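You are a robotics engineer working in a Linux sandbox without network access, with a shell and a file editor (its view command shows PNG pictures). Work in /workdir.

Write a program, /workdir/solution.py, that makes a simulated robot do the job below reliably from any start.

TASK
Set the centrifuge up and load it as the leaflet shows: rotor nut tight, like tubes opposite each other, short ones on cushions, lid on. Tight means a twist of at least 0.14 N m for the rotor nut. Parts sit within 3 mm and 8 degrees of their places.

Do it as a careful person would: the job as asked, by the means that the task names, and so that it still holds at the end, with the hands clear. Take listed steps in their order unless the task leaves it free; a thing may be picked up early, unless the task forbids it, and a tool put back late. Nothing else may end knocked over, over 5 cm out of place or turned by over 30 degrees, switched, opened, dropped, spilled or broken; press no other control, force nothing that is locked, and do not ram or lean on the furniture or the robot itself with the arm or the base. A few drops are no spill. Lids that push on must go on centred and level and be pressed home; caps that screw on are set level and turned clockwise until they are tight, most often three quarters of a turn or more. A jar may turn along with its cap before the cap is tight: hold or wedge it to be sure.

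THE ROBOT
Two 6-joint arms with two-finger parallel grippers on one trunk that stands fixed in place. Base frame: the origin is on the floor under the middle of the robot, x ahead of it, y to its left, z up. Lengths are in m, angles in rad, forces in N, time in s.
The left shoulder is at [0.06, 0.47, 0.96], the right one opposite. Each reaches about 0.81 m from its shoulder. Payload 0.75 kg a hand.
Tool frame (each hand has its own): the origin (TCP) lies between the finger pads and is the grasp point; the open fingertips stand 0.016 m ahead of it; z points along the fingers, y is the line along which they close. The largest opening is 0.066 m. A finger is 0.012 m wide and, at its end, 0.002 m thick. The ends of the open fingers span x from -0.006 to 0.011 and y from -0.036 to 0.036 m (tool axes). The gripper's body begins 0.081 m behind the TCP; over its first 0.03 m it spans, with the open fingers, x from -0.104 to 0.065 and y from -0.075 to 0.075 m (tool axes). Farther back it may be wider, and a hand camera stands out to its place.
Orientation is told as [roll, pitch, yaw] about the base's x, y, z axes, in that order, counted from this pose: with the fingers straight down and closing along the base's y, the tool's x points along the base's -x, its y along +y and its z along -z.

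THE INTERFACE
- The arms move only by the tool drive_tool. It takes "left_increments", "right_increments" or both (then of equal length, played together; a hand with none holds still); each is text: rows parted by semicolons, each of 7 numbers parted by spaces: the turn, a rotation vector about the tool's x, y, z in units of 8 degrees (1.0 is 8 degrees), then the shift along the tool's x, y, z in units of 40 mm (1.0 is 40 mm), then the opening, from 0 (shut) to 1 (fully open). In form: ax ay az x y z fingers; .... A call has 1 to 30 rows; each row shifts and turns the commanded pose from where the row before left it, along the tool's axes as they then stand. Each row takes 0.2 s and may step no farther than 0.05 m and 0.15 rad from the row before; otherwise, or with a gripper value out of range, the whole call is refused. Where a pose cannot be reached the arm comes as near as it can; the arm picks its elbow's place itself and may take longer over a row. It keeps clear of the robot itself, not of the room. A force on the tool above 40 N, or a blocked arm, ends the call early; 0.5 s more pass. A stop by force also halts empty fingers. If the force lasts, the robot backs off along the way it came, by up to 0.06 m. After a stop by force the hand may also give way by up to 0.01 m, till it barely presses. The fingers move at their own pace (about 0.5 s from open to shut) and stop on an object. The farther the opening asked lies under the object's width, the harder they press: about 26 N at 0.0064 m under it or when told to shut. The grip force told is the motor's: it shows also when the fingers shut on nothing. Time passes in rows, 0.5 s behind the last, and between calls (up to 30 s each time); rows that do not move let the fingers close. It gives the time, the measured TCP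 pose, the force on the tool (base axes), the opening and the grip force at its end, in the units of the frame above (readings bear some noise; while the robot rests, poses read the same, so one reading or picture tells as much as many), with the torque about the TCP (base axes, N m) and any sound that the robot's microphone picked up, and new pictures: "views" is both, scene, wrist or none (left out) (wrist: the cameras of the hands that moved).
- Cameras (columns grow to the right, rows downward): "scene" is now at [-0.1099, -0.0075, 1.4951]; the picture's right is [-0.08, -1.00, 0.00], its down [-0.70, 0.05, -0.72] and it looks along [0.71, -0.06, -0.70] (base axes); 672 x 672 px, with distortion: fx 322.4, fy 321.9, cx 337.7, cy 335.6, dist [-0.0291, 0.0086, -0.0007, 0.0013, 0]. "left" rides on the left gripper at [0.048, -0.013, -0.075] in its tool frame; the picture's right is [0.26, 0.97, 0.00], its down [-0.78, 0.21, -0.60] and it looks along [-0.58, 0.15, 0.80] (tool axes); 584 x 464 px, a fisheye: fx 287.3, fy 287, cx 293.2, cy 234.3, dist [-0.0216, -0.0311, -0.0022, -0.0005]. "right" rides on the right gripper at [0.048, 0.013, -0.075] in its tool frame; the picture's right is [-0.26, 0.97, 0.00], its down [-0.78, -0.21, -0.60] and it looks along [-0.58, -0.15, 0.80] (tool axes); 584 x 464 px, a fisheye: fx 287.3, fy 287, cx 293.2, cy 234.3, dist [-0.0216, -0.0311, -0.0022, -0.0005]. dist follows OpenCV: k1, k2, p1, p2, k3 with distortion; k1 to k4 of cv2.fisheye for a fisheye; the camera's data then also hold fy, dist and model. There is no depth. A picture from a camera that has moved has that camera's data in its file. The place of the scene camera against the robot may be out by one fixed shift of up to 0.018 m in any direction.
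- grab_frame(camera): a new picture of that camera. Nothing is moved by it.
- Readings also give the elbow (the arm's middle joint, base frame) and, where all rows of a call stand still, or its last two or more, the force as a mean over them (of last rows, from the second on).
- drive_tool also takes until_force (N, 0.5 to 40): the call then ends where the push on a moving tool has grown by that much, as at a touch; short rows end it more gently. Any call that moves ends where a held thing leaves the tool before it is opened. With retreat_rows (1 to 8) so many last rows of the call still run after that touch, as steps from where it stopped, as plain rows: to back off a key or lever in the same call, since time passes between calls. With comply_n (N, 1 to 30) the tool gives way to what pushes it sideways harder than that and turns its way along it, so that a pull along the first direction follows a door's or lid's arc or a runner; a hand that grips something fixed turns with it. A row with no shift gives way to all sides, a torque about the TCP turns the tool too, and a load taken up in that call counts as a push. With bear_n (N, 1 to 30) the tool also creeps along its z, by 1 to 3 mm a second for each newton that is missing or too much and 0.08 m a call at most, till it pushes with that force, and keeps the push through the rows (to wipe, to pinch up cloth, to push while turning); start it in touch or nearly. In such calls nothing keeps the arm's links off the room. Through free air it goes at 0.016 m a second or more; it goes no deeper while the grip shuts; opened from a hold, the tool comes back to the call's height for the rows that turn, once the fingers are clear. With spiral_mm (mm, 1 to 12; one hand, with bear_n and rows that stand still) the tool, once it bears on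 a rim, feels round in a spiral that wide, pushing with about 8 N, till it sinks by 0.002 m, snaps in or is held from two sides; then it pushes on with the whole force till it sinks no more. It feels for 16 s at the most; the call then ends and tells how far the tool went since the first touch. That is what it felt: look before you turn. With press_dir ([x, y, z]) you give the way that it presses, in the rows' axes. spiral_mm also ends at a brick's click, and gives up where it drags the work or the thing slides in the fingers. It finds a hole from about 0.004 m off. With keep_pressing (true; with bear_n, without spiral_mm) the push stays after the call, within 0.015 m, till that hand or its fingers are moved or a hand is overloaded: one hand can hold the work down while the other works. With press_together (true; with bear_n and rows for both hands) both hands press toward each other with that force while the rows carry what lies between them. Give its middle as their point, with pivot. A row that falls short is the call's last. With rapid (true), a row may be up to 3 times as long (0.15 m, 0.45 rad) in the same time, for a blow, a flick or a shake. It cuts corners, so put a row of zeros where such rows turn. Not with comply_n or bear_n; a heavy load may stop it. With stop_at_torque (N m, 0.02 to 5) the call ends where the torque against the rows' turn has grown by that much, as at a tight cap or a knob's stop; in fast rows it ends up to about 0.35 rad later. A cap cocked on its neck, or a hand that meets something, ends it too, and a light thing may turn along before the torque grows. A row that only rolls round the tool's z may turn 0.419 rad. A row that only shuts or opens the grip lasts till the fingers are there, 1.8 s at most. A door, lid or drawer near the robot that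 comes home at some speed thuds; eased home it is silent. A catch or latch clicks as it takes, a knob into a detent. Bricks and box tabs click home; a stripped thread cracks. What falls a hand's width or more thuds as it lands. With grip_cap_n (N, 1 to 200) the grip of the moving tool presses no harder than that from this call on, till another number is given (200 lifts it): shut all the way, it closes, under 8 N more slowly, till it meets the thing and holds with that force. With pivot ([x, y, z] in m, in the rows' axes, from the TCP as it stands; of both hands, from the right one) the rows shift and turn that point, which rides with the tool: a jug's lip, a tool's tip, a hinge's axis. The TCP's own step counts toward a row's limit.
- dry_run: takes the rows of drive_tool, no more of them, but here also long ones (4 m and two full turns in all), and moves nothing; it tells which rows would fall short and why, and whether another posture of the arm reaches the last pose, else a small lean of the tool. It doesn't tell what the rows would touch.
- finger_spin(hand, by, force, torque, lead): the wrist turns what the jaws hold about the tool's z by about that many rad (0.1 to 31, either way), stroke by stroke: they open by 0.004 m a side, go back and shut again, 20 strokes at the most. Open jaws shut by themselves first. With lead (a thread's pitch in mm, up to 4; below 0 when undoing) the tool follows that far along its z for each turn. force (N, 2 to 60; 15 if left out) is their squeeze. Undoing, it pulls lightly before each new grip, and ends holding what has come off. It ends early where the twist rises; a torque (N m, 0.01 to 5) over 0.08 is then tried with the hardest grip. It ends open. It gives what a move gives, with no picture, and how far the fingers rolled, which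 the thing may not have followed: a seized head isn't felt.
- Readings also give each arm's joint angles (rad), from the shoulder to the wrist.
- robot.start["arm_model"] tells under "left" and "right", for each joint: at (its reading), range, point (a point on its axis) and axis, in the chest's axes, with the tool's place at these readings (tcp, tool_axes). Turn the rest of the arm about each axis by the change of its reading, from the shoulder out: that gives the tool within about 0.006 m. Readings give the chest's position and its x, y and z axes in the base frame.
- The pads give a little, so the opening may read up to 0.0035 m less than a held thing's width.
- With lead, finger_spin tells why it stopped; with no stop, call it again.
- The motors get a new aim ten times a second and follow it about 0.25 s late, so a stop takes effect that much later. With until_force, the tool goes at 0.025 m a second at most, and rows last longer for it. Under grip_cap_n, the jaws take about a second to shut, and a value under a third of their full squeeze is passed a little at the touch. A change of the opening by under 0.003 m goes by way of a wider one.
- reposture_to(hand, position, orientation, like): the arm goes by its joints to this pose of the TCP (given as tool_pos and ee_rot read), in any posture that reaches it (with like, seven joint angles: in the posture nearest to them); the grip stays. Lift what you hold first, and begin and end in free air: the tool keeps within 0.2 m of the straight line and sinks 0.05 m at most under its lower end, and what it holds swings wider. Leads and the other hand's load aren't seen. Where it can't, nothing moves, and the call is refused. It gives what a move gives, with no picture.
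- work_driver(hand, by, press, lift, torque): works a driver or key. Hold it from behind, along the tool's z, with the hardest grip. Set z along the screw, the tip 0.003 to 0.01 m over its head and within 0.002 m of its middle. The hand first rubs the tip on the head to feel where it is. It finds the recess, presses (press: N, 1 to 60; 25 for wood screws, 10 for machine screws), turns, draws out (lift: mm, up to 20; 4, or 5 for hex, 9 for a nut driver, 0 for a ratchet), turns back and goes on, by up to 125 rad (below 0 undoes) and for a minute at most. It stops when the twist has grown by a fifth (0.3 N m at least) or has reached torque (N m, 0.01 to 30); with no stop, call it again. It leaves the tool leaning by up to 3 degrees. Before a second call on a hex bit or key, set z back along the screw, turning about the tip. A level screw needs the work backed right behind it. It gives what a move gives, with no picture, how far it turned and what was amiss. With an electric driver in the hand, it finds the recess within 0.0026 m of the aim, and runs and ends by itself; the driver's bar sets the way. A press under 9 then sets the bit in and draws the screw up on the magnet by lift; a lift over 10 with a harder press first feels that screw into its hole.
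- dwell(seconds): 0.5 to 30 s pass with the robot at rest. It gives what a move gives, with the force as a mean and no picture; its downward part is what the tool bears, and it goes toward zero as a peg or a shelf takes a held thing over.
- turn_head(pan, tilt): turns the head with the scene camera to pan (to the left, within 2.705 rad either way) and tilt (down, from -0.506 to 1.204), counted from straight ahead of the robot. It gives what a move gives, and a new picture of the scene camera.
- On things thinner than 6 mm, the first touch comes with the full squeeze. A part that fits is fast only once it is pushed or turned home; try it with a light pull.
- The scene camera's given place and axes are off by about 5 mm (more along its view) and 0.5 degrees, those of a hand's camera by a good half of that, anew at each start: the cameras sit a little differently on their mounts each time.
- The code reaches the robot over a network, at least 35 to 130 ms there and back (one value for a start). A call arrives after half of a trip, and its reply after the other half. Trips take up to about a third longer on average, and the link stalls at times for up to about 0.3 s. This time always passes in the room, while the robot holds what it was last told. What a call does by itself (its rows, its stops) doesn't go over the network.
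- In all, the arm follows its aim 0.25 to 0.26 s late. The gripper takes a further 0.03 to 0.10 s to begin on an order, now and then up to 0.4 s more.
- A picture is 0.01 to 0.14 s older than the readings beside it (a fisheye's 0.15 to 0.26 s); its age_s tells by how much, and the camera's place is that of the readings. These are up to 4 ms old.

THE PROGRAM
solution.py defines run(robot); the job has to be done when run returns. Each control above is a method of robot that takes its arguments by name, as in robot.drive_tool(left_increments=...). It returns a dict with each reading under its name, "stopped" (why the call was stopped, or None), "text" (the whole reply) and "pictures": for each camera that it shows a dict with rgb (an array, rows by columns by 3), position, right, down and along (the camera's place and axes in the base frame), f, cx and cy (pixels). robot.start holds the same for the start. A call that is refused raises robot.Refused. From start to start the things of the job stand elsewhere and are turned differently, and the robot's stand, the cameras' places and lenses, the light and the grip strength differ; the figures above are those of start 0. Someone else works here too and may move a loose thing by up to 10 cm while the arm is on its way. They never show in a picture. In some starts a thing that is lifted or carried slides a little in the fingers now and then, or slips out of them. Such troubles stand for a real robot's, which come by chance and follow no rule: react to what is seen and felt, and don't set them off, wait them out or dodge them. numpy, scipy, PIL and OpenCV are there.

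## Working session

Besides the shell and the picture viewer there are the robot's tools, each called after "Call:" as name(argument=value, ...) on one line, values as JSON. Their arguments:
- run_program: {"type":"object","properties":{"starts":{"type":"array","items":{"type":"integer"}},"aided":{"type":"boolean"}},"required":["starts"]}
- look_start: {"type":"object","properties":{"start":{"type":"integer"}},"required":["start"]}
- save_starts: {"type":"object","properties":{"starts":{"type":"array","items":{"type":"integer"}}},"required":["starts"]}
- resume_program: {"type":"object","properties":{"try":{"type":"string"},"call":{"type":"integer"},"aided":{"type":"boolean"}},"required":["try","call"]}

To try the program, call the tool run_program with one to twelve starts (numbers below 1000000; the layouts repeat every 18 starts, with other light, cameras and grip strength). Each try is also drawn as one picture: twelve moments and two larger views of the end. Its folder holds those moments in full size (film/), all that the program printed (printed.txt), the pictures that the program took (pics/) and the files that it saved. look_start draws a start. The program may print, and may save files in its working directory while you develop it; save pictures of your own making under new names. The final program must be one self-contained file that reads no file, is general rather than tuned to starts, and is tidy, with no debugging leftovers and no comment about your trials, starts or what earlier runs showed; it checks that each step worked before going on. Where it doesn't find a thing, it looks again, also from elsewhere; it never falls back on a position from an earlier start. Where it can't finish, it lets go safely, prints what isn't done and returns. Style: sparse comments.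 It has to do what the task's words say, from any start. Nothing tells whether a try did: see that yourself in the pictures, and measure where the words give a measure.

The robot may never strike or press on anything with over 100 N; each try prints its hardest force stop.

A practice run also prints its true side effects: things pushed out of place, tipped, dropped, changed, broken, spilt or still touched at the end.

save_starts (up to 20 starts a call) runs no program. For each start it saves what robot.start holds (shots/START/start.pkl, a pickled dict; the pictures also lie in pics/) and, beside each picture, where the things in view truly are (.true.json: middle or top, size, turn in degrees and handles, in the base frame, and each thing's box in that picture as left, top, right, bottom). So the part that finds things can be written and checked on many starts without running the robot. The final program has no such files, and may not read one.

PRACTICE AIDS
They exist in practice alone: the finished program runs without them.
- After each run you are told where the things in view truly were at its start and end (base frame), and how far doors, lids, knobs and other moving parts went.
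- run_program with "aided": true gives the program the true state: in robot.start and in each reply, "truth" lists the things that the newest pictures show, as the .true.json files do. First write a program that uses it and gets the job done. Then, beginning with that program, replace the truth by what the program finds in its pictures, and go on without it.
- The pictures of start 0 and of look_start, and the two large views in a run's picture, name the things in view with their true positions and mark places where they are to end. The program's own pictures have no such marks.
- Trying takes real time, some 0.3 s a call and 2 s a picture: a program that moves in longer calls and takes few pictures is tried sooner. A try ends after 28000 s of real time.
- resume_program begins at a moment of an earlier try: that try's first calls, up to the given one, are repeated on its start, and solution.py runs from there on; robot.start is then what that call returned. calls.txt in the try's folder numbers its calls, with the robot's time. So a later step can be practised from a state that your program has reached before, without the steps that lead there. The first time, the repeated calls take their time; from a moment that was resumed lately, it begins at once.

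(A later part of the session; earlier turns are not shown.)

```bash
cd /workdir; ls; wc -l src/*.py dev/*.py; cat mk.sh lg.sh; cat src/p1_geom.py src/p2_vision.py
```

```text
__pycache__
dev
lg.sh
mk.sh
pics
runs
shots
solution.py
src
start0
v
   137 src/p1_geom.py
   258 src/p2_vision.py
   214 src/p3_things.py
   168 src/p4_arm.py
   114 src/p5_bench.py
   127 src/p6_plan.py
   190 src/p7_see.py
   151 src/p8_job.py
    26 dev/a1.py
     9 dev/a2.py
    20 dev/a3.py
    11 dev/a4.py
    19 dev/a5.py
    49 dev/a6.py
     3 dev/a7.py
    37 dev/a8.py
    22 dev/bun.py
    61 dev/bun2.py
    18 dev/cfit.py
    95 dev/d0.py
    38 dev/dbg.py
    26 dev/e1.py
    39 dev/e2.py
    37 dev/e3.py
    35 dev/e4.py
    30 dev/ffit.py
    19 dev/ffit2.py
    19 dev/ffit3.py
    27 dev/ffit4.py
    78 dev/fit0.py
   107 dev/fit1.py
    17 dev/j2.py
    37 dev/j3.py
    16 dev/j4.py
     9 dev/j5.py
    18 dev/j6.py
     5 dev/j7.py
     8 dev/j8.py
     8 dev/j9.py
    18 dev/jl.py
    46 dev/kfit.py
    18 dev/kfit2.py
    22 dev/kfit3.py
    16 dev/kin0.py
    15 dev/l8.py
     9 dev/l9.py
     2 dev/ld.py
    30 dev/lib0.py
    15 dev/mont.py
    73 dev/rec.py
    21 dev/rfit.py
     6 dev/sh.py
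    26 dev/t1.py
     3 dev/t2.py
     5 dev/t3.py
    49 dev/vis0.py
    37 dev/x1.py
    79 dev/x2.py
    56 dev/x3.py
    23 dev/x4.py
    26 dev/x5.py
    22 dev/x6.py
  2919 total
#!/bin/bash
cd /workdir; cat src/p*.py dev/dbg.py dev/rec.py $@ > solution.py; python3 -m py_compile solution.py && python3 -m pyflakes solution.py 2>/dev/null | head
#!/bin/bash
d=${1:-$(ls -d /workdir/runs/[0-9]* | tail -1 | xargs basename)}; grep -v '^\(left\|right\|chest\|head\)' /workdir/runs/$d/log.txt | cut -c1-${W:-200}
"""Sets up and loads a bench centrifuge with two arms and their hand cameras.

Poses are 4x4 matrices in the base frame. A part's origin is the middle of its foot, its z runs up its axis.
"""
import copy
import itertools

import cv2
import numpy as np
from scipy.optimize import least_squares
from scipy.spatial.distance import cdist
from scipy.spatial.transform import Rotation

MM = 0.001
DEG = np.pi / 180
TABLE = 0.74
UP = np.array([0.0, 0.0, 1.0])


class Trouble(Exception):
    """A step that did not work out."""


# ---------------------------------------------------------------- poses

def move(x, y=None, z=None):
    v = np.asarray(x, float) if y is None else np.stack(np.broadcast_arrays(x, y, z), -1)
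    T = np.tile(np.eye(4), v.shape[:-1] + (1, 1))
    T[..., :3, 3] = v
    return T


def turn(i, j, angle):
    T = np.tile(np.eye(4), np.shape(angle) + (1, 1))
    T[..., i, i] = T[..., j, j] = np.cos(angle)
    T[..., j, i] = np.sin(angle)
    T[..., i, j] = -T[..., j, i]
    return T


def rx(angle):
    return turn(1, 2, angle)


def ry(angle):
    return turn(2, 0, angle)


def rz(angle):
    return turn(0, 1, angle)


def inv(T):
    return np.linalg.inv(T)


def pos(T):
    return T[..., :3, 3]


def axis(T):
    return T[..., :3, 2]


def norm(v):
    return np.linalg.norm(v, axis=-1)


def unit(v):
    return np.asarray(v, float) / (norm(v)[..., None] + 1e-12)


def wrap(angle, period=2 * np.pi):
    return (angle + period / 2) % period - period / 2


def carry(T, points):
    return np.asarray(points, float) @ np.swapaxes(T[..., :3, :3], -1, -2) + (T[..., None, :3, 3] if T.ndim > 2 else pos(T))


def twist(v):
    T = move(v[3:])
    T[:3, :3] = cv2.Rodrigues(np.array(v[:3], float))[0]
    return T


def untwist(T):
    return np.concatenate([Rotation.from_matrix(T[..., :3, :3]).as_rotvec(), pos(T)], -1)


def heading(T):
    return np.arctan2(T[1, 0], T[0, 0])


def along(point, direction):
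    """The pose at a point with its z along a direction and its y level."""
    d = unit(direction)
    return move(point) @ rz(np.arctan2(d[1], d[0])) @ ry(np.arccos(np.clip(d[2], -1, 1)))


def aim(azimuth, tilt):
    """Fingers pointing down, then tilted toward an azimuth; the hand camera is on the low side."""
    return rz(azimuth) @ ry(np.pi - np.asarray(tilt, float))


# ---------------------------------------------------------------- kinematics

SHOULDER = {'left': np.array([0.06, 0.47, 0.96]), 'right': np.array([0.06, -0.47, 0.96])}
MIRROR = {'left': -1, 'right': 1}
UPPER, FORE, HAND = np.array([0.05955, 0, 0.3]), 0.3, 0.1997
CRANK = np.arctan2(UPPER[0], UPPER[2])
LOW = np.array([-2.9, -1.7, CRANK + 0.1, -2.9, 0.15, -2.93])
HIGH = np.array([2.9, 1.18, 2.9, 2.9, 2.15, 2.93])


def forward(side, q):
    m, q = MIRROR[side], np.moveaxis(np.asarray(q, float), -1, 0)
    return (move(SHOULDER[side]) @ rz(m * q[0]) @ ry(q[1]) @ move(UPPER) @ ry(q[2]) @ move(0, 0, FORE)
            @ rz(m * q[3]) @ ry(q[4]) @ rz(m * q[5]) @ move(0, 0, HAND))


def inverse(side, T):
    """Joint angles for a pose; out of reach, the elbow's angle goes on falling below its limit."""
    m, upper = MIRROR[side], norm(UPPER)
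    d = pos(T) - HAND * axis(T) - SHOULDER[side]
    c = (norm(d) ** 2 - upper ** 2 - FORE ** 2) / (2 * upper * FORE)
    bend = np.arccos(np.clip(c, -1, 1))
    pan = np.arctan2(d[..., 1], d[..., 0])
    lift = (np.arctan2(norm(d[..., :2]), d[..., 2]) - CRANK
            - np.arctan2(FORE * np.sin(bend), upper + FORE * np.cos(bend)))
    W = ry(-lift - bend - CRANK) @ rz(-pan) @ T
    return np.stack([m * pan, lift, bend + CRANK - 5 * np.maximum(c - 1, 0), m * np.arctan2(W[..., 1, 2], W[..., 0, 2]),
                     np.arccos(np.clip(W[..., 2, 2], -1, 1)), m * np.arctan2(W[..., 2, 1], -W[..., 2, 0])], -1)


def slack(q):
    return np.minimum(q - LOW, HIGH - q).min(-1)


# ---------------------------------------------------------------- outlines
# An outline has a row for each point: place, direction of travel, and the mix of log colours that is higher on its left.

ANY, DARK = np.zeros(3), np.full(3, -1 / 3)
RED, BLUE, ORANGE = np.array([1, -1, 0]), np.array([-0.5, -0.5, 1]), np.array([1, 0, -1])
YELLOW, PURPLE, GREEN = np.array([0.5, 0.5, -1]), np.array([0.5, -1, 0.5]), np.array([-0.5, 1, -0.5])


def hoop(radius, z, count, colour):
    a = np.arange(count) * 2 * np.pi / count
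    c, s, o = np.cos(a), np.sin(a), np.zeros(count)
    return np.column_stack([radius * c, radius * s, o + z, -s, c, o, np.tile(colour, (count, 1))])


def line(a, b, count, colour):
    a, b, t = np.array(a, float), np.array(b, float), (np.arange(count)[:, None] + 0.5) / count
    return np.column_stack([a + t * (b - a), np.tile([*unit(b - a), *colour], (count, 1))])


def placed(T, outline):
    return np.column_stack([carry(T, outline[:, :3]), outline[:, 3:6] @ T[:3, :3].T, outline[:, 6:]])


def behind(points, eye, radius, z0, z1):
    """Which points an upright cylinder at the origin hides from the eye."""
    P = points[:, :3]
    d = eye - P
    t = (np.array([[z0], [z1]]) - P[:, 2]) / np.where(abs(d[:, 2]) < 1e-9, 1e-9, d[:, 2])
    first, last = np.clip(t.min(0), 0, 1), np.clip(t.max(0), 0, 1)
    nearest = np.clip(-(P[:, :2] * d[:, :2]).sum(1) / ((d[:, :2] ** 2).sum(1) + 1e-12), first, last)
    return (last > first) & (norm(P[:, :2] + nearest[:, None] * d[:, :2]) < radius)


def seen_through(points, eye, radius, z):
    P = points[:, :3]
    crossing = P + ((z - P[:, 2]) / (eye[2] - P[:, 2]))[:, None] * (eye - P)
    return norm(crossing[:, :2]) < radius


def cylinder(eye, radius, z0, z1, colour):
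    count = int(np.clip(radius / 0.0004, 20, 60))
    top, foot = hoop(radius, z1, count, colour), hoop(radius, z0, count, colour)
    foot[:, 3:6] *= -1
    rims = []
    for rim, faces_eye in ((top, eye[2] > z1), (foot, eye[2] < z0)):
        rim[:, 3:6] *= 1 if faces_eye else -1
        rims.append(rim[(rim[:, :2] @ eye[:2] < radius ** 2) == faces_eye])
    away = norm(eye[:2])
    if away > 1.3 * radius:
        for sign, za, zb in ((1, z0, z1), (-1, z1, z0)):
            a = np.arctan2(eye[1], eye[0]) + sign * np.arccos(radius / away)
            x, y = radius * np.cos(a), radius * np.sin(a)
            rims.append(line([x, y, za], [x, y, zb], int((z1 - z0) / 0.003) + 2, colour))
    return np.vstack(rims)


def stack(cylinders, marks=()):
    """The outline of cylinders on one axis, with rings marked on their top faces."""
    def outline(eye):
        found = []
        for i, piece in enumerate(cylinders):
            E = cylinder(eye, *piece)
            for radius, z0, z1, _ in cylinders[:i] + cylinders[i + 1:]:
                E = E[~behind(E, eye, radius + 0.3 * MM, z0 - 0.3 * MM, z1 + 0.3 * MM)]
            found.append(E)
        found += [hoop(radius, z, 20, colour) for radius, z, colour in marks if eye[2] - z > 0.35 * norm(eye)]
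        return np.vstack(found)
    return outline


# ---------------------------------------------------------------- pictures

class Blob:
    """The middle and the half axes of a convex patch in a picture."""

    def __init__(self, points):
        m = cv2.moments(cv2.convexHull(np.asarray(points, np.float32)))
        self.area = m['m00'] + 1e-9
        self.middle = np.array([m['m10'], m['m01']]) / self.area
        values, vectors = np.linalg.eigh(np.array([[m['mu20'], m['mu11']], [m['mu11'], m['mu02']]]) / self.area)
        self.axes = vectors * (2 * np.sqrt(abs(values))) @ vectors.T


class View:
    def __init__(self, picture, white=1.0):
        self.rgb = cv2.GaussianBlur(picture['rgb'].astype(np.float32) / np.float32(white), (0, 0), 0.7)
        self.size = np.array(self.rgb.shape[1::-1])
        self.fisheye, self.k = picture['model'] == 'fisheye', np.array(picture['dist'], float)
        self.f, self.c = np.array([picture['f'], picture['fy']]), np.array([picture['cx'], picture['cy']])
        u, _, vt = np.linalg.svd(np.column_stack([picture['right'], picture['down'], picture['along']]))
        self.T = move(picture['position'])
        self.T[:3, :3] = u @ vt
        self.blind = np.ones(self.rgb.shape[:2], np.uint8)
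        self.blind[3:-3, 3:-3] = 0
        if self.fisheye:
            rows, columns = np.indices(self.blind.shape)
            self.blind[np.hypot(columns - self.c[0], rows - self.c[1]) > 280] = 1
        self.slopes, self.patches = None, {}

    def lens(self, X):
        k = self.k
        if self.fisheye:
            r = np.hypot(X[..., 0], X[..., 1]) + 1e-12
            t = np.minimum(np.arctan2(r, X[..., 2]), 1.3)
            return X[..., :2] * (t * np.polyval([*k[::-1], 1], t * t) / r)[..., None] * self.f + self.c
        x, y = np.moveaxis(np.clip(X[..., :2] / np.maximum(X[..., 2:], 1e-3), -2, 2), -1, 0)
        r2 = x * x + y * y
        d = np.polyval([k[4], k[1], k[0], 1], r2)
        return np.stack([x * d + 2 * k[2] * x * y + k[3] * (r2 + 2 * x * x),
                         y * d + 2 * k[3] * x * y + k[2] * (r2 + 2 * y * y)], -1) * self.f + self.c

    def project(self, points):
        return self.lens((points - pos(self.T)) @ self.T[:3, :3])

    def ray(self, uv):
        m = (np.asarray(uv, float) - self.c) / self.f
        guess = m.copy()
        for _ in range(10):
            r = norm(guess)[..., None] + 1e-12
            X = np.concatenate([guess * np.sin(r) / r, np.cos(r)] if self.fisheye else [guess, r * 0 + 1], -1)
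            guess = guess + m - (self.lens(X) - self.c) / self.f
        return unit(X) @ self.T[:3, :3].T

    def on_level(self, uv, z):
        d = self.ray(uv)
        return pos(self.T) + d * ((z - self.T[2, 3]) / np.minimum(d[..., 2:], -1e-3))

    def at(self, image, uv):
        i = np.clip(np.rint(uv).astype(int), 0, self.size - 1)
        return image[i[..., 1], i[..., 0]]

    def paint(self, image, hulls, grow=0):
        for points in hulls:
            hull = cv2.convexHull(np.rint(self.project(points) * 8).astype(np.int32))
            cv2.fillConvexPoly(image, hull, 1, shift=3)
            if grow:
                cv2.polylines(image, [hull], True, 1, 2 * grow + 1, shift=3)
        return image

    def mask(self, hue):
        """Where the picture has a hue (in degrees from red toward blue) or, for None, is black."""
        log = np.log(self.rgb + 14)
        strength, angle = cv2.cartToPolar(log[..., 0] - log[..., 1], log[..., 2] - log[..., 1])
        if hue is None:
            grey, width = cv2.max(cv2.max(self.rgb[..., 0], self.rgb[..., 1]), self.rgb[..., 2]), 31 if self.fisheye else 7
            around = cv2.morphologyEx(cv2.resize(grey, None, fx=0.25, fy=0.25), cv2.MORPH_CLOSE, np.ones((width, width)))
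            grey = grey / np.clip(cv2.resize(around, tuple(self.size)), 1, 170)
            found = (grey < 0.5) & (strength < 0.3) & (self.blind == 0)
            labels = cv2.connectedComponents(found.astype(np.uint8))[1]
            return (np.bincount(labels[found & (grey < 0.36)], minlength=labels.max() + 1) > 1)[labels]
        return (np.cos(angle - hue * DEG) > np.cos(22 * DEG)) & (strength > (0.42 if hue > 90 else 0.27)) & (self.blind == 0)

    def blobs(self, hue):
        if hue not in self.patches:
            contours = cv2.findContours(self.mask(hue).astype(np.uint8), cv2.RETR_LIST, cv2.CHAIN_APPROX_SIMPLE)[0]
            self.patches[hue] = [Blob((c + [[0.4, 0], [-0.4, 0], [0, 0.4], [0, -0.4]]).reshape(-1, 2))
                                 for c in contours if cv2.contourArea(c, True) < -5]
        return self.patches[hue]

    def normals(self, E):
        uv = self.project(E[:, :3])
        t = unit(self.project(E[:, :3] + 1e-4 * E[:, 3:6]) - uv)
        return uv, np.column_stack([-t[:, 1], t[:, 0]])

    def outline(self, shape, T):
        E = placed(T, shape(carry(inv(T), pos(self.T))))
        return E[self.at(self.blind, self.project(E[:, :3])) == 0]

    def without(self, hulls):
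        """The same picture, blind where some things stand in the way."""
        view = copy.copy(self)
        view.blind, view.slopes, view.patches = self.paint(self.blind.copy(), hulls, 2), None, {}
        return view

    def snap(self, uv, normal, colour, span):
        """The offset along each normal to the nearest strong edge of the right kind, and whether there is one."""
        s = np.arange(-span - 2.5, span + 2.51, 0.5)
        where = (uv[:, None] + s[:, None] * normal[:, None]).astype(np.float32)
        rgb = cv2.remap(self.rgb, where, None, cv2.INTER_CUBIC, borderMode=cv2.BORDER_REPLICATE)
        log = np.log(np.maximum(rgb, 0) + 14)
        fall, s, i = log[:, :-2] - log[:, 2:], s[1:-1], np.arange(len(uv))
        fall = np.where(colour.any(1)[:, None], (fall * colour[:, None]).sum(2), abs(fall).mean(2))
        peak, inner = np.zeros_like(fall), fall[:, 3:-3]
        peak[:, 3:-3] = inner * ((inner >= fall[:, 4:-2]) & (inner >= fall[:, 2:-4]))
        j = np.clip((np.minimum(peak, 0.2) * np.exp(-0.75 * (s / span) ** 2)).argmax(1), 3, len(s) - 4)
        strong, steep = peak[i, j] > 0.03, norm(rgb[:, 2:] - rgb[:, :-2])
        j += np.stack([steep[i, j + k] for k in range(-2, 3)]).argmax(0) - 2
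        a, b, c = steep[i, j - 1], steep[i, j], steep[i, j + 1]
        offset = s[j] + 0.5 * np.clip(0.5 * (a - c) / np.minimum(a - 2 * b + c, -1e-6), -1, 1)
        return offset, strong & (self.at(self.blind, uv + offset[:, None] * normal) == 0)

    def agreement(self, E, motions):
        """How well an outline lies on blurred edges of the picture after each of many rigid motions."""
        if self.slopes is None:
            log = cv2.GaussianBlur(np.log(self.rgb + 14), (0, 0), 2.0 if self.fisheye else 1.2)
            self.slopes = np.stack(np.gradient(log, axis=(1, 0)), 2) * (self.blind == 0)[..., None, None]
        points = carry(motions, E[:, :3])
        uv = self.project(points)
        t = unit(self.project(points + 1e-4 * (carry(motions, E[:, 3:6]) - pos(motions)[:, None])) - uv)
        slope = self.at(self.slopes, uv)
        fall = slope[..., 0, :] * t[..., 1:] - slope[..., 1, :] * t[..., :1]
        fall = np.where(E[:, 6:].any(1), (fall * E[:, 6:]).sum(-1), abs(fall).mean(-1) * 0.6)
        return np.clip(fall, -0.04, 0.06).sum(1)


def grid(*ranges):
    """All twists made of the given values for the three turns and three shifts."""
    v = np.array(list(itertools.product(*map(np.atleast_1d, ranges))), float)
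    T = move(v[:, 3:])
    T[:, :3, :3] = Rotation.from_rotvec(v[:, :3]).as_matrix()
    return T


def steps(reach, step):
    return np.arange(-round(reach / step), round(reach / step) + 1) * step


def search(views, shape, T, twists, about=None):
    about = T if about is None else about
    motions = about @ twists @ inv(about)
    outlines = [view.outline(shape, T) for view in views]
    stride = 1 + sum(map(len, outlines)) // 130 if len(motions) > 2000 else 1
    score = np.concatenate([sum(view.agreement(E[::stride], motions[i:i + 1000]) for view, E in zip(views, outlines))
                            for i in range(0, len(motions), 1000)])
    return motions[score.argmax()] @ T


def fit(views, shape, T, sigma, about=None, spans=(6, 4, 3, 2, 2), prior=None):
    """Moves a shape onto the edges in the pictures. Returns its pose and the share of its outline that was matched."""
    prior = T if prior is None else prior
    about = prior if about is None else about
    sigma, rest = np.maximum(sigma, 1e-6), inv(about) @ prior
    x, matched = untwist(inv(about) @ T @ inv(rest)), 0.0
    for span in spans:
        T = about @ twist(x) @ rest
        nudges = np.array([about @ twist(x + d) @ rest @ inv(T) for d in 1e-5 * np.eye(6)])
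        J, r, visible = [np.zeros((0, 6))], [np.zeros(0)], 0
        for view in views:
            E = view.outline(shape, T)
            if len(E):
                uv, normal = view.normals(E)
                offset, found = view.snap(uv, normal, E[:, 6:], span)
                J.append(((view.project(carry(nudges, E[:, :3])) - uv) * normal).sum(2).T[found] / 1e-5)
                r.append(offset[found])
                visible += len(E)
        J, r, d = np.vstack(J), np.concatenate(r), np.zeros(6)
        for k in range(6):
            w = 4 / (1 + ((J @ d - r) / max(0.7, span / (1 + k / 2))) ** 2) ** 2
            d = np.linalg.solve(J.T @ (J * w[:, None]) + np.diag(sigma ** -2), J.T @ (w * r) - x / sigma ** 2)
        x = x + d
        matched = (abs(J @ d - r) < 1).sum() / max(visible, 15)
    return about @ twist(x) @ rest, matched


def spread(turns, shifts):
    return np.concatenate([np.broadcast_to(turns, 3) * DEG, np.broadcast_to(shifts, 3) * MM])
```

```bash
cd /workdir; cat src/p3_things.py src/p4_arm.py
```

```text
# ---------------------------------------------------------------- the hand

STROKE = 0.066
# Sections of a finger, in mm: z, the span of x, and the span of y counted outward from half the opening.
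FINGER = np.array([[16.5, -1, 8.5, -0.6, 1.5], [0, -7, 12, 1, 8.6], [-18, -13.5, 15.5, 2.8, 16.3], [-36, -20, 19, 4.5, 24],
                   [-48, -24.5, 28, 5, 28], [-57, -27, 27, 6, 28], [-81, -22, 22, 6, 28]]) * MM
FINGER_EDGES = np.array([[[-2.2, -0.25, 12.0], [-24.9, 6.0, -50.8]], [[3.05, -0.63, 15.34], [0.09, -0.61, 15.48]],
                         [[15.5, 17.0, -19.4], [8.57, 2.24, 15.2]], [[0.51, 1.87, -7.15], [-14.0, 5.8, -47.5]],
                         [[6.53, 3.76, -23.7], [3.19, 1.79, -5.76]]]) * MM


def finger_outline(eye):
    found = []
    for sign in (1, -1):
        for (a, b), count in zip((FINGER_EDGES + [0, STROKE / 2, 0]) * [1, sign, 1], (20, 5, 16, 14, 10)):
            found.append(line(a, b, count, sign * DARK))
    return np.vstack(found)


def finger_hulls(opening):
    corners = np.array([[[x, y + opening / 2, z] for x in (x0, x1) for y in (y0, y1)] for z, x0, x1, y0, y1 in FINGER])
    return [corners[i:i + 2].reshape(-1, 3) * [1, sign, 1] for i in range(len(FINGER) - 1) for sign in (1, -1)]


def body_boxes(side):
    y = 14.5 * MIRROR[side]
    return np.array([[[-24, -75, -111], [24, 75, -81]], [[24, y - 12, -98], [67, y + 12, -71]],
                     [[-104, -32, -145], [-50, 32, -103]], [[-50, -24, -145], [34, 24, -111]],
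                     [[-36, -36, -235], [36, 36, -145]]]) * MM


def hand_hulls(side, opening):
    return finger_hulls(opening) + [np.array(list(itertools.product(*box.T))) for box in body_boxes(side)]


def hand_points(side, opening):
    """Points on the hand's surface, closer together toward the fingertips."""
    found = []
    for z in np.array([16.5, 11, 4, -4, -13, -23, -34, -46, -58, -70]) * MM:
        x0, x1, y0, y1 = (np.interp(-z, -FINGER[:, 0], column) for column in FINGER.T[1:])
        found += [[x, sign * (y + opening / 2), z] for x in np.linspace(x0, x1, int((x1 - x0) / 0.012) + 3)
                  for y in (y0, y1) for sign in (1, -1)]
    for low, high in body_boxes(side):
        P = np.array(list(itertools.product(*(np.linspace(a, b, int((b - a) / 0.022) + 2) for a, b in zip(low, high)))))
        found += list(P[((P == low) | (P == high)).any(1)])
    return np.array(found)


# ---------------------------------------------------------------- the centrifuge, from its spindle's axis at the table

DECK, LEDGE, BOWL_FLOOR, BASE_TOP, SHAFT_TOP, STUD_TOP = 0.1007, 0.0944, 0.0308, 0.0418, 0.088, 0.108
RECESS, BOWL, BASE = 0.1052, 0.0969, 0.0236
BODY_MIDDLE, BODY_HALF = np.array([-0.025, 0]), np.array([0.145, 0.12])


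def rim_outline(eye):
    recess, ledge = hoop(RECESS, DECK, 90, DARK), hoop(BOWL, LEDGE, 90, DARK)
    return np.vstack([recess[recess[:, :2] @ eye[:2] < 0.9 * RECESS ** 2],
                      ledge[(ledge[:, :2] @ eye[:2] < 0.9 * BOWL ** 2) & seen_through(ledge, eye, RECESS - 2 * MM, DECK)]])


def label_outline(eye):
    corners = [[x, y, DECK] for x, y in ((-0.158, -0.1047), (-0.1184, -0.1047), (-0.1184, 0.1047), (-0.158, 0.1047))]
    return np.vstack([line(corners[i], corners[(i + 1) % 4], (8, 30)[i % 2], DARK) for i in range(4)])


def machine_outline(eye):
    inside = np.vstack([hoop(BOWL, BOWL_FLOOR, 90, -DARK), cylinder(eye, BASE, BOWL_FLOOR, BASE_TOP, DARK)])
    inside = inside[seen_through(inside, eye, RECESS - 2 * MM, DECK) & seen_through(inside, eye, BOWL - 2 * MM, LEDGE)]
    return np.vstack([rim_outline(eye), label_outline(eye), inside])


def machine_gap(P):
    r, z = norm(P[:, :2]), P[:, 2]
    body = box_gap(*(abs(P[:, :2] - BODY_MIDDLE) - BODY_HALF).T, z - DECK)
    hollow = np.minimum(box_gap(r - BOWL, BOWL_FLOOR - z), box_gap(r - RECESS, LEDGE - z))
    spindle = [box_gap(r - radius, z - top) for radius, top in ((BASE, BASE_TOP), (0.0064, SHAFT_TOP), (0.003, STUD_TOP))]
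    return np.min([np.maximum(body, -hollow), *spindle], 0)


# ---------------------------------------------------------------- the leaflet, from the middle of its lower edge

CARD_HALF, CARD_HEIGHT, CARD_LEAN = 0.21, 0.312, ry(20 * DEG)


def leaflet_outline(eye):
    corners = carry(CARD_LEAN, [[0, y * CARD_HALF, z * CARD_HEIGHT] for y, z in ((-1, 0), (-1, 1), (1, 1), (1, 0))])
    return np.vstack([line(corners[i], corners[(i + 1) % 4], 25, ORANGE if i == 3 else -DARK) for i in range(4)])


def leaflet_gap(P):
    x, y, z = (P @ CARD_LEAN[:3, :3]).T
    return box_gap(-x, abs(y) - CARD_HALF, z - CARD_HEIGHT)


# ---------------------------------------------------------------- the rotor, with a hole on its x axis

HUB, HUB_TOP, LEAN = 0.0185, 0.040, 30 * DEG
MOUTH = move(0.0519, 0, 0.0363) @ ry(-LEAN)


def rotor_outline(eye):
    def side(point):
        return point * [1, 0, 1] - [0, point[0] * np.tan(30 * DEG), 0], point + [0, point[0] * np.tan(30 * DEG), 0]

    crest, skirt = carry(MOUTH, [[0.0196, 0, 0], [0.0196, 0, -0.014]])
    found = [hoop(HUB, HUB_TOP, 36, ANY)]
    for k in range(6):
        facet = rz(k * 60 * DEG)
        local = carry(inv(facet), eye)
        x, _, z = carry(inv(MOUTH), local)
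        pieces = [line(*side(np.array([0.0059, 0, HUB_TOP])), 3, ANY)]
        if x > 0.0196:
            pieces.append(line(*side(skirt), 14, BLUE))
        elif z > 0.01:
            pieces.append(line(*side(crest), 14, BLUE))
        if z > 0.35 * norm(local - pos(MOUTH)):
            hole = placed(MOUTH, hoop(0.0102, 0, 24, ANY))
            pieces.append(hole[~behind(hole, local, HUB + MM, 0.02, HUB_TOP)])
        found.append(placed(facet, np.vstack(pieces)))
    return np.vstack(found)


def rotor_gap(P):
    r, z = norm(P[:, :2]), P[:, 2]
    out = np.max(abs(P[:, :2] @ [[1, 0.5, -0.5], [0, 0.866, 0.866]]), 1)
    funnel = np.maximum((z - MOUTH[2, 3] - (out - MOUTH[0, 3]) * np.tan(LEAN)) * np.cos(LEAN), z - 0.046)
    return np.minimum(np.max([funnel, out - 0.076, -z], 0), np.max([r - HUB, z - HUB_TOP, -z], 0))


# ---------------------------------------------------------------- the trays

TRAY_HALF, TRAY_FLOOR, TRAY_RIM, HOLDER_TOP = np.array([0.155, 0.125]), 0.004, 0.010, 0.028
HOLDERS = [move(0.128, y, 0) for y in np.linspace(-0.1, 0.1, 6)]


def tray_outline(eye):
    corners = [[x * TRAY_HALF[0], y * TRAY_HALF[1], TRAY_RIM] for x, y in ((-1, -1), (1, -1), (1, 1), (-1, 1))]
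    return np.vstack([line(corners[i], corners[(i + 1) % 4], 25, ORANGE) for i in range(4)]
                     + [placed(T, hoop(0.01, HOLDER_TOP, 8, ANY)) for T in HOLDERS])


def tray_gap(P):
    rim = box_gap(abs((abs(P[:, :2]) - TRAY_HALF).max(1) + 2 * MM) - 2 * MM, P[:, 2] - TRAY_RIM)
    off = np.hypot(P[:, 0] - HOLDERS[0][0, 3], P[:, 1] - np.clip(P[:, 1] - wrap(P[:, 1] - 0.02, 0.04), -0.1, 0.1))
    return np.minimum(rim, box_gap(off - 0.0133, P[:, 2] - HOLDER_TOP))


def box_gap(*beyond):
    return norm(np.maximum(np.stack(beyond, -1), 0)) + np.minimum(np.max(beyond, 0), 0)


# ---------------------------------------------------------------- the parts

class Kind:
    """A sort of part: cylinders (radius, bottom, top, colour), and where the fingers take it (height, radius)."""

    def __init__(self, name, count, hue, cylinders, grip, marks=(), outline=None, lies=False):
        self.name, self.count, self.hue, self.cylinders, self.lies = name, count, hue, cylinders, lies
        self.grip_height, self.grip_radius = grip
        self.outline = outline or stack(cylinders, marks)
        self.radius, self.length = max(c[0] for c in cylinders), max(c[2] for c in cylinders)
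        self.hulls = [np.vstack([hoop(r, z, 12, ANY)[:, :3] for z in (z0, z1)]) for r, z0, z1, _ in cylinders]
        self.patch = np.vstack([hull for hull, c in zip(self.hulls, cylinders) if c[3].any()])
        self.middle = np.array([0, 0, (self.patch[:, 2].min() + self.patch[:, 2].max()) / 2])

    def gap(self, P):
        if self is ROTOR:
            return rotor_gap(P)
        r, z = norm(P[:, :2]), P[:, 2]
        return np.min([box_gap(r - radius, z - z1, z0 - z) for radius, z0, z1, _ in self.cylinders], 0)


def tube(name, hue, colour, length):
    cylinders = [(0.006, 0.004, length - 0.016, ANY), (0.0079, length - 0.016, length, colour)]
    return Kind(name, 2, hue, cylinders, (length - 0.007, 0.0079), lies=True)


KNOB = [(0.0100, 0.035, 0.0465, ANY), (0.0158, 0.0465, 0.060, DARK)]


def lid_outline(eye):
    rims = np.vstack([hoop(0.1034, 0.035, 70, ANY), hoop(0.1024, 0, 70, ANY)])
    return np.vstack([stack(KNOB)(eye), rims[~behind(rims, eye, 0.018, 0.035, 0.062)]])


RING = Kind('damper ring', 1, -41, [(0.0177, 0, 0.010, ORANGE)], (0.006, 0.0177), [(0.0077, 0.010, ANY)])
ROTOR = Kind('rotor', 1, 120, [(0.080, 0.032, 0.048, BLUE)], (0.034, HUB), outline=rotor_outline)
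NUT = Kind('rotor nut', 1, None, [(0.0141, 0.0035, 0.0165, DARK)], (0.011, 0.0141),
           [(0.0078, 0.0175, ORANGE), (0.0034, 0.0175, DARK)])
SLEEVE = Kind('sleeve', 6, 4, [(0.0087, 0, 0.0585, RED), (0.0116, 0.0585, 0.066, RED)], (0.062, 0.0116),
              [(0.008, 0.066, DARK)], lies=True)
CUSHION = Kind('cushion', 2, None, [(0.0064, 0.0004, 0.0197, DARK)], (0.017, 0.0064), lies=True)
GREEN_TUBE = tube('green tube', -148, GREEN, 0.0627)
PURPLE_TUBE = tube('purple tube', 57, PURPLE, 0.0827)
YELLOW_TUBE = tube('yellow tube', -84, YELLOW, 0.0827)
LID = Kind('lid', 1, None, [(0.1034, 0, 0.035, ANY)] + KNOB, (0.054, 0.0158), outline=lid_outline)
KINDS = [ROTOR, SLEEVE, RING, LID, NUT, YELLOW_TUBE, PURPLE_TUBE, GREEN_TUBE, CUSHION]


class Part:
    def __init__(self, kind, T):
        self.kind, self.T, self.seated = kind, T, False

    def middle(self):
        return carry(self.T, self.kind.middle)

    def lying(self):
        return axis(self.T)[2] < 0.7

    def hulls(self):
        return [carry(self.T, hull) for hull in self.kind.hulls]


# ---------------------------------------------------------------- an arm

# What the readings miss: joint offsets, the joints' give under gravity, the fingers' place on the wrist, the shoulder's.
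ERROR_SPREAD = np.concatenate([[0.04] * 6, [0.03] * 6, spread(0.5, 1.5), [3 * MM] * 3])


def gravity(side, q):
    m = MIRROR[side]
    upper, fore = np.sin(q[..., 1] + CRANK), np.sin(q[..., 1] + q[..., 2])
    elbow = rz(m * q[..., 0]) @ ry(q[..., 1] + q[..., 2])
    moment = np.cross(axis(forward(side, q)), -UP)
    pitch, roll, bend = ((moment * a).sum(-1) for a in (elbow[..., :3, 1], m * axis(elbow), (elbow @ rz(m * q[..., 3]))[..., :3, 1]))
    return np.stack([0 * fore, 0.55 * upper + 0.35 * fore + 0.1 * pitch, 0.75 * fore + 0.25 * pitch, roll, bend, 0 * fore], -1)


def true_pose(side, q, errors):
    return move(errors[18:]) @ forward(side, q + errors[:6] + errors[6:12] * gravity(side, q)) @ twist(errors[12:18])


SAG = np.array([0, -1.9, -0.4, -0.3, -0.3, 0]) * DEG
PLAY = np.array([0.2, 1.1, 0.4, 0.15, 0.22, 0.12]) * DEG


def rates(pose, q):
    """How a pose turns and shifts, in its own axes, with each joint."""
    T = pose(q + 1e-6 * np.eye(7, 6, -1))
    return untwist(inv(T[0]) @ T[1:]).T / 1e-6


class Arm:
    def __init__(self, robot, side):
        self.robot, self.side = robot, side
        self.errors, self.fix, self.sightings = np.zeros(21), np.eye(4), []
        self.grip, self.held, self.hold, self.white = 1.0, None, None, 1.0
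        self.read(robot.start)
        self.order, self.taut = self.q.copy(), np.zeros(6)
        self.told_mount = self.mount = inv(forward(side, self.q)) @ View(robot.start['pictures'][side]).T

    def read(self, reply):
        side, T = self.side, move(reply[self.side + '_tool_pos'])
        T[:3, :3] = Rotation.from_euler('xyz', reply[side + '_ee_rot']).as_matrix()
        q = np.delete(reply[side + '_joint angles'], 2)
        J = rates(lambda q: forward(side, q), q) / spread(0.04, 0.1)[:, None]
        miss = untwist(inv(forward(side, q)) @ T @ ry(np.pi)) / spread(0.04, 0.1)
        self.q = q + np.linalg.solve(J.T @ J + np.eye(6) / (0.04 * DEG) ** 2, J.T @ miss)
        self.opening, self.force = reply[side + '_opening'], np.array(reply[side + '_ft_force'])
        self.torque = np.array(reply[side + '_wrist_torque'])
        if self.held:
            self.held.T = self.pose() @ self.hold

    def pose(self, q=None):
        return self.fix @ true_pose(self.side, self.q if q is None else q, self.errors)

    def joints(self, T):
        e = self.errors
        q = ideal = inverse(self.side, move(-e[18:]) @ inv(self.fix) @ T @ inv(twist(e[12:18])))
        for _ in range(2):
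            q = ideal - e[:6] - e[6:12] * gravity(self.side, q)
        q[..., 2] = np.where(ideal[..., 2] < CRANK + 0.05, np.minimum(q[..., 2], ideal[..., 2]), q[..., 2])
        return q

    def forearm(self, q):
        elbow = move(SHOULDER[self.side]) @ rz(MIRROR[self.side] * q[..., 0]) @ ry(q[..., 1]) @ move(UPPER)
        return carry(elbow @ ry(q[..., 2]), np.linspace([0, 0, 0], [0, 0, FORE], 7))

    def hulls(self):
        cube = np.array(list(itertools.product((-0.035, 0.035), repeat=3)))
        return ([carry(self.pose(), hull) for hull in hand_hulls(self.side, self.opening)]
                + [(self.forearm(self.q)[:, None] + cube).reshape(-1, 3)])

    def look(self):
        view = View(self.robot.grab_frame(camera=self.side)['pictures'][self.side], self.white)
        self.q = inverse(self.side, view.T @ inv(self.told_mount))
        view.T = self.mount
        view.paint(view.blind, finger_hulls(self.opening), 2)
        view.arm, view.T = self, self.pose() @ self.mount
        return view

    def find_mount(self):
        """Finds the camera's place on the hand from the open fingers' edges."""
        view = View(self.robot.grab_frame(camera=self.side)['pictures'][self.side])
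        view.T, shifts = self.told_mount, steps(9 * MM, MM)
        T = search([view], finger_outline, np.eye(4), grid(0, 0, 0, shifts, shifts, shifts))
        T, matched = fit([view], finger_outline, T, spread(0.25, 3), about=view.T, prior=np.eye(4))
        self.mount = inv(T) @ self.told_mount
        return matched

    def send(self, orders, **options):
        """Plays commanded joint angles, one to a row. Returns why the arm stopped early, or None."""
        for first in range(0, len(orders), 30):
            chunk = np.array(orders[first:first + 30])
            T = forward(self.side, np.vstack([self.order, chunk]))
            rows = untwist(inv(T[:-1]) @ T[1:]) / np.repeat([8 * DEG, 0.04], 3)
            text = '; '.join(' '.join('%.6f' % v for v in (*row, self.grip)) for row in rows)
            reply = self.robot.drive_tool(**{self.side + '_increments': text}, **options)
            self.read(reply)
            self.order = chunk[-1]
            if reply['stopped']:
                note('stopped', self.side, reply['stopped'])  #D
                self.order, self.taut = self.q.copy(), np.zeros(6)
                return reply['stopped']
        return None

    def reposture(self, q):
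        """Gives the arm its command outright."""
        self.order, self.taut = q + SAG * gravity(self.side, q), np.sign(q - self.q)
        T = forward(self.side, self.order) @ ry(np.pi)
        self.read(self.robot.reposture_to(hand=self.side, position=pos(T).tolist(), like=np.insert(q, 2, 0).tolist(),
                                          orientation=Rotation.from_matrix(T[:3, :3]).as_euler('xyz').tolist()))

    def follow(self, path, speed=1.0, **options):
        """Goes through joint angles, easing in and out, and leads each joint by its sag and its friction."""
        orders, taut = [self.order], self.taut
        for a, b in zip([self.q, *path], path):
            moving = abs(b - a) > 0.05 * DEG
            taut, before = np.where(moving, np.sign(b - a), taut), taut
            lead = SAG * gravity(self.side, b) + taut * PLAY
            orders.append(np.where(moving & (taut != before), a + lead - 0.2 * taut * PLAY, orders[-1]))
            orders.append(np.where(moving, b + lead, orders[-1]))
        fine = np.vstack([orders[0]] + [np.linspace(a, b, 5)[1:] for a, b in zip(orders, orders[1:])])
        T = forward(self.side, fine)
        d = untwist(inv(T[:-1]) @ T[1:])
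        effort = np.max([norm(d[:, :3]) / 0.125, norm(d[:, 3:]) / 0.04, abs(np.diff(fine, axis=0)).max(1) / 0.14], 0)
        effort = np.concatenate([[0], np.cumsum(effort / np.tile(np.repeat([1, speed], 4), len(path)) + 1e-9)])
        count = int(np.ceil(effort[-1]))
        pace = np.ones(count) if count < 4 else np.concatenate([[0.4, 0.8], np.ones(count - 2), [0.65, 0.3]])
        marks = np.cumsum(pace) / pace.sum() * effort[-1]
        rows = list(np.column_stack([np.interp(marks, effort, column) for column in fine.T]))
        self.taut = taut
        return self.send(rows + rows[-1:], **options)

    def glide(self, *poses, speed=0.6, **options):
        """Takes the tool along straight lines."""
        way = [self.pose()]
        for T in poses:
            start, step = way[-1], untwist(inv(way[-1]) @ T)
            way += [start @ twist(step * s) for s in np.linspace(0, 1, int(norm(step[3:]) / 0.02 + norm(step[:3]) / 0.2) + 2)[1:]]
        return self.follow(np.clip(self.joints(np.array(way[1:])), LOW, HIGH), speed, **options)

    def nudge(self, point, goal, leeway):
        """One small step of a frame on the tool toward a goal, with the joints whose friction is least in the way."""
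        before, T = self.q, self.pose() @ point
        J = rates(lambda q: self.pose(q) @ point, self.q) / leeway[:, None]
        miss, cost = untwist(inv(T) @ goal) / leeway, np.zeros(6)
        for _ in range(4):
            step = np.linalg.solve(J.T @ J + np.diag(cost + (3 * DEG) ** -2), J.T @ miss)
            slop = PLAY * (1 - np.sign(step) * self.taut)
            cost = 0.1 * (norm(J.T) * slop) ** 2 / (step ** 2 + 1e-8)
        step = 0.85 * step + 0.5 * np.sign(step) * slop * np.clip(abs(step) * norm(J.T) / 0.6, 0, 1)
        self.taut = self.taut + step / PLAY
        stopped = self.send([np.clip(self.order + step, LOW - 0.05, HIGH + 0.05)])
        self.taut = np.clip(self.taut - (self.q - before) / PLAY * (abs(self.taut) < 1), -1, 1)
        return stopped

    def settle(self, point, goal, leeway, stride=0.008):
        """Nudges a frame on the tool until it is at a goal."""
        for attempt in range(9):
            miss = untwist(inv(goal) @ self.pose() @ point)
            note('   settle', six(twist(miss)), self.force)  #D
            if norm(miss / leeway) < 1.5 + 0.15 * attempt:
                break
            self.nudge(point, goal @ move(0, 0, miss[5] - np.clip(miss[5], -stride, stride)), leeway)

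    def jaws(self, opening, **options):
        self.grip = float(np.clip(opening / STROKE, 0, 1))
        return self.send([self.order] * 2, **options)
```

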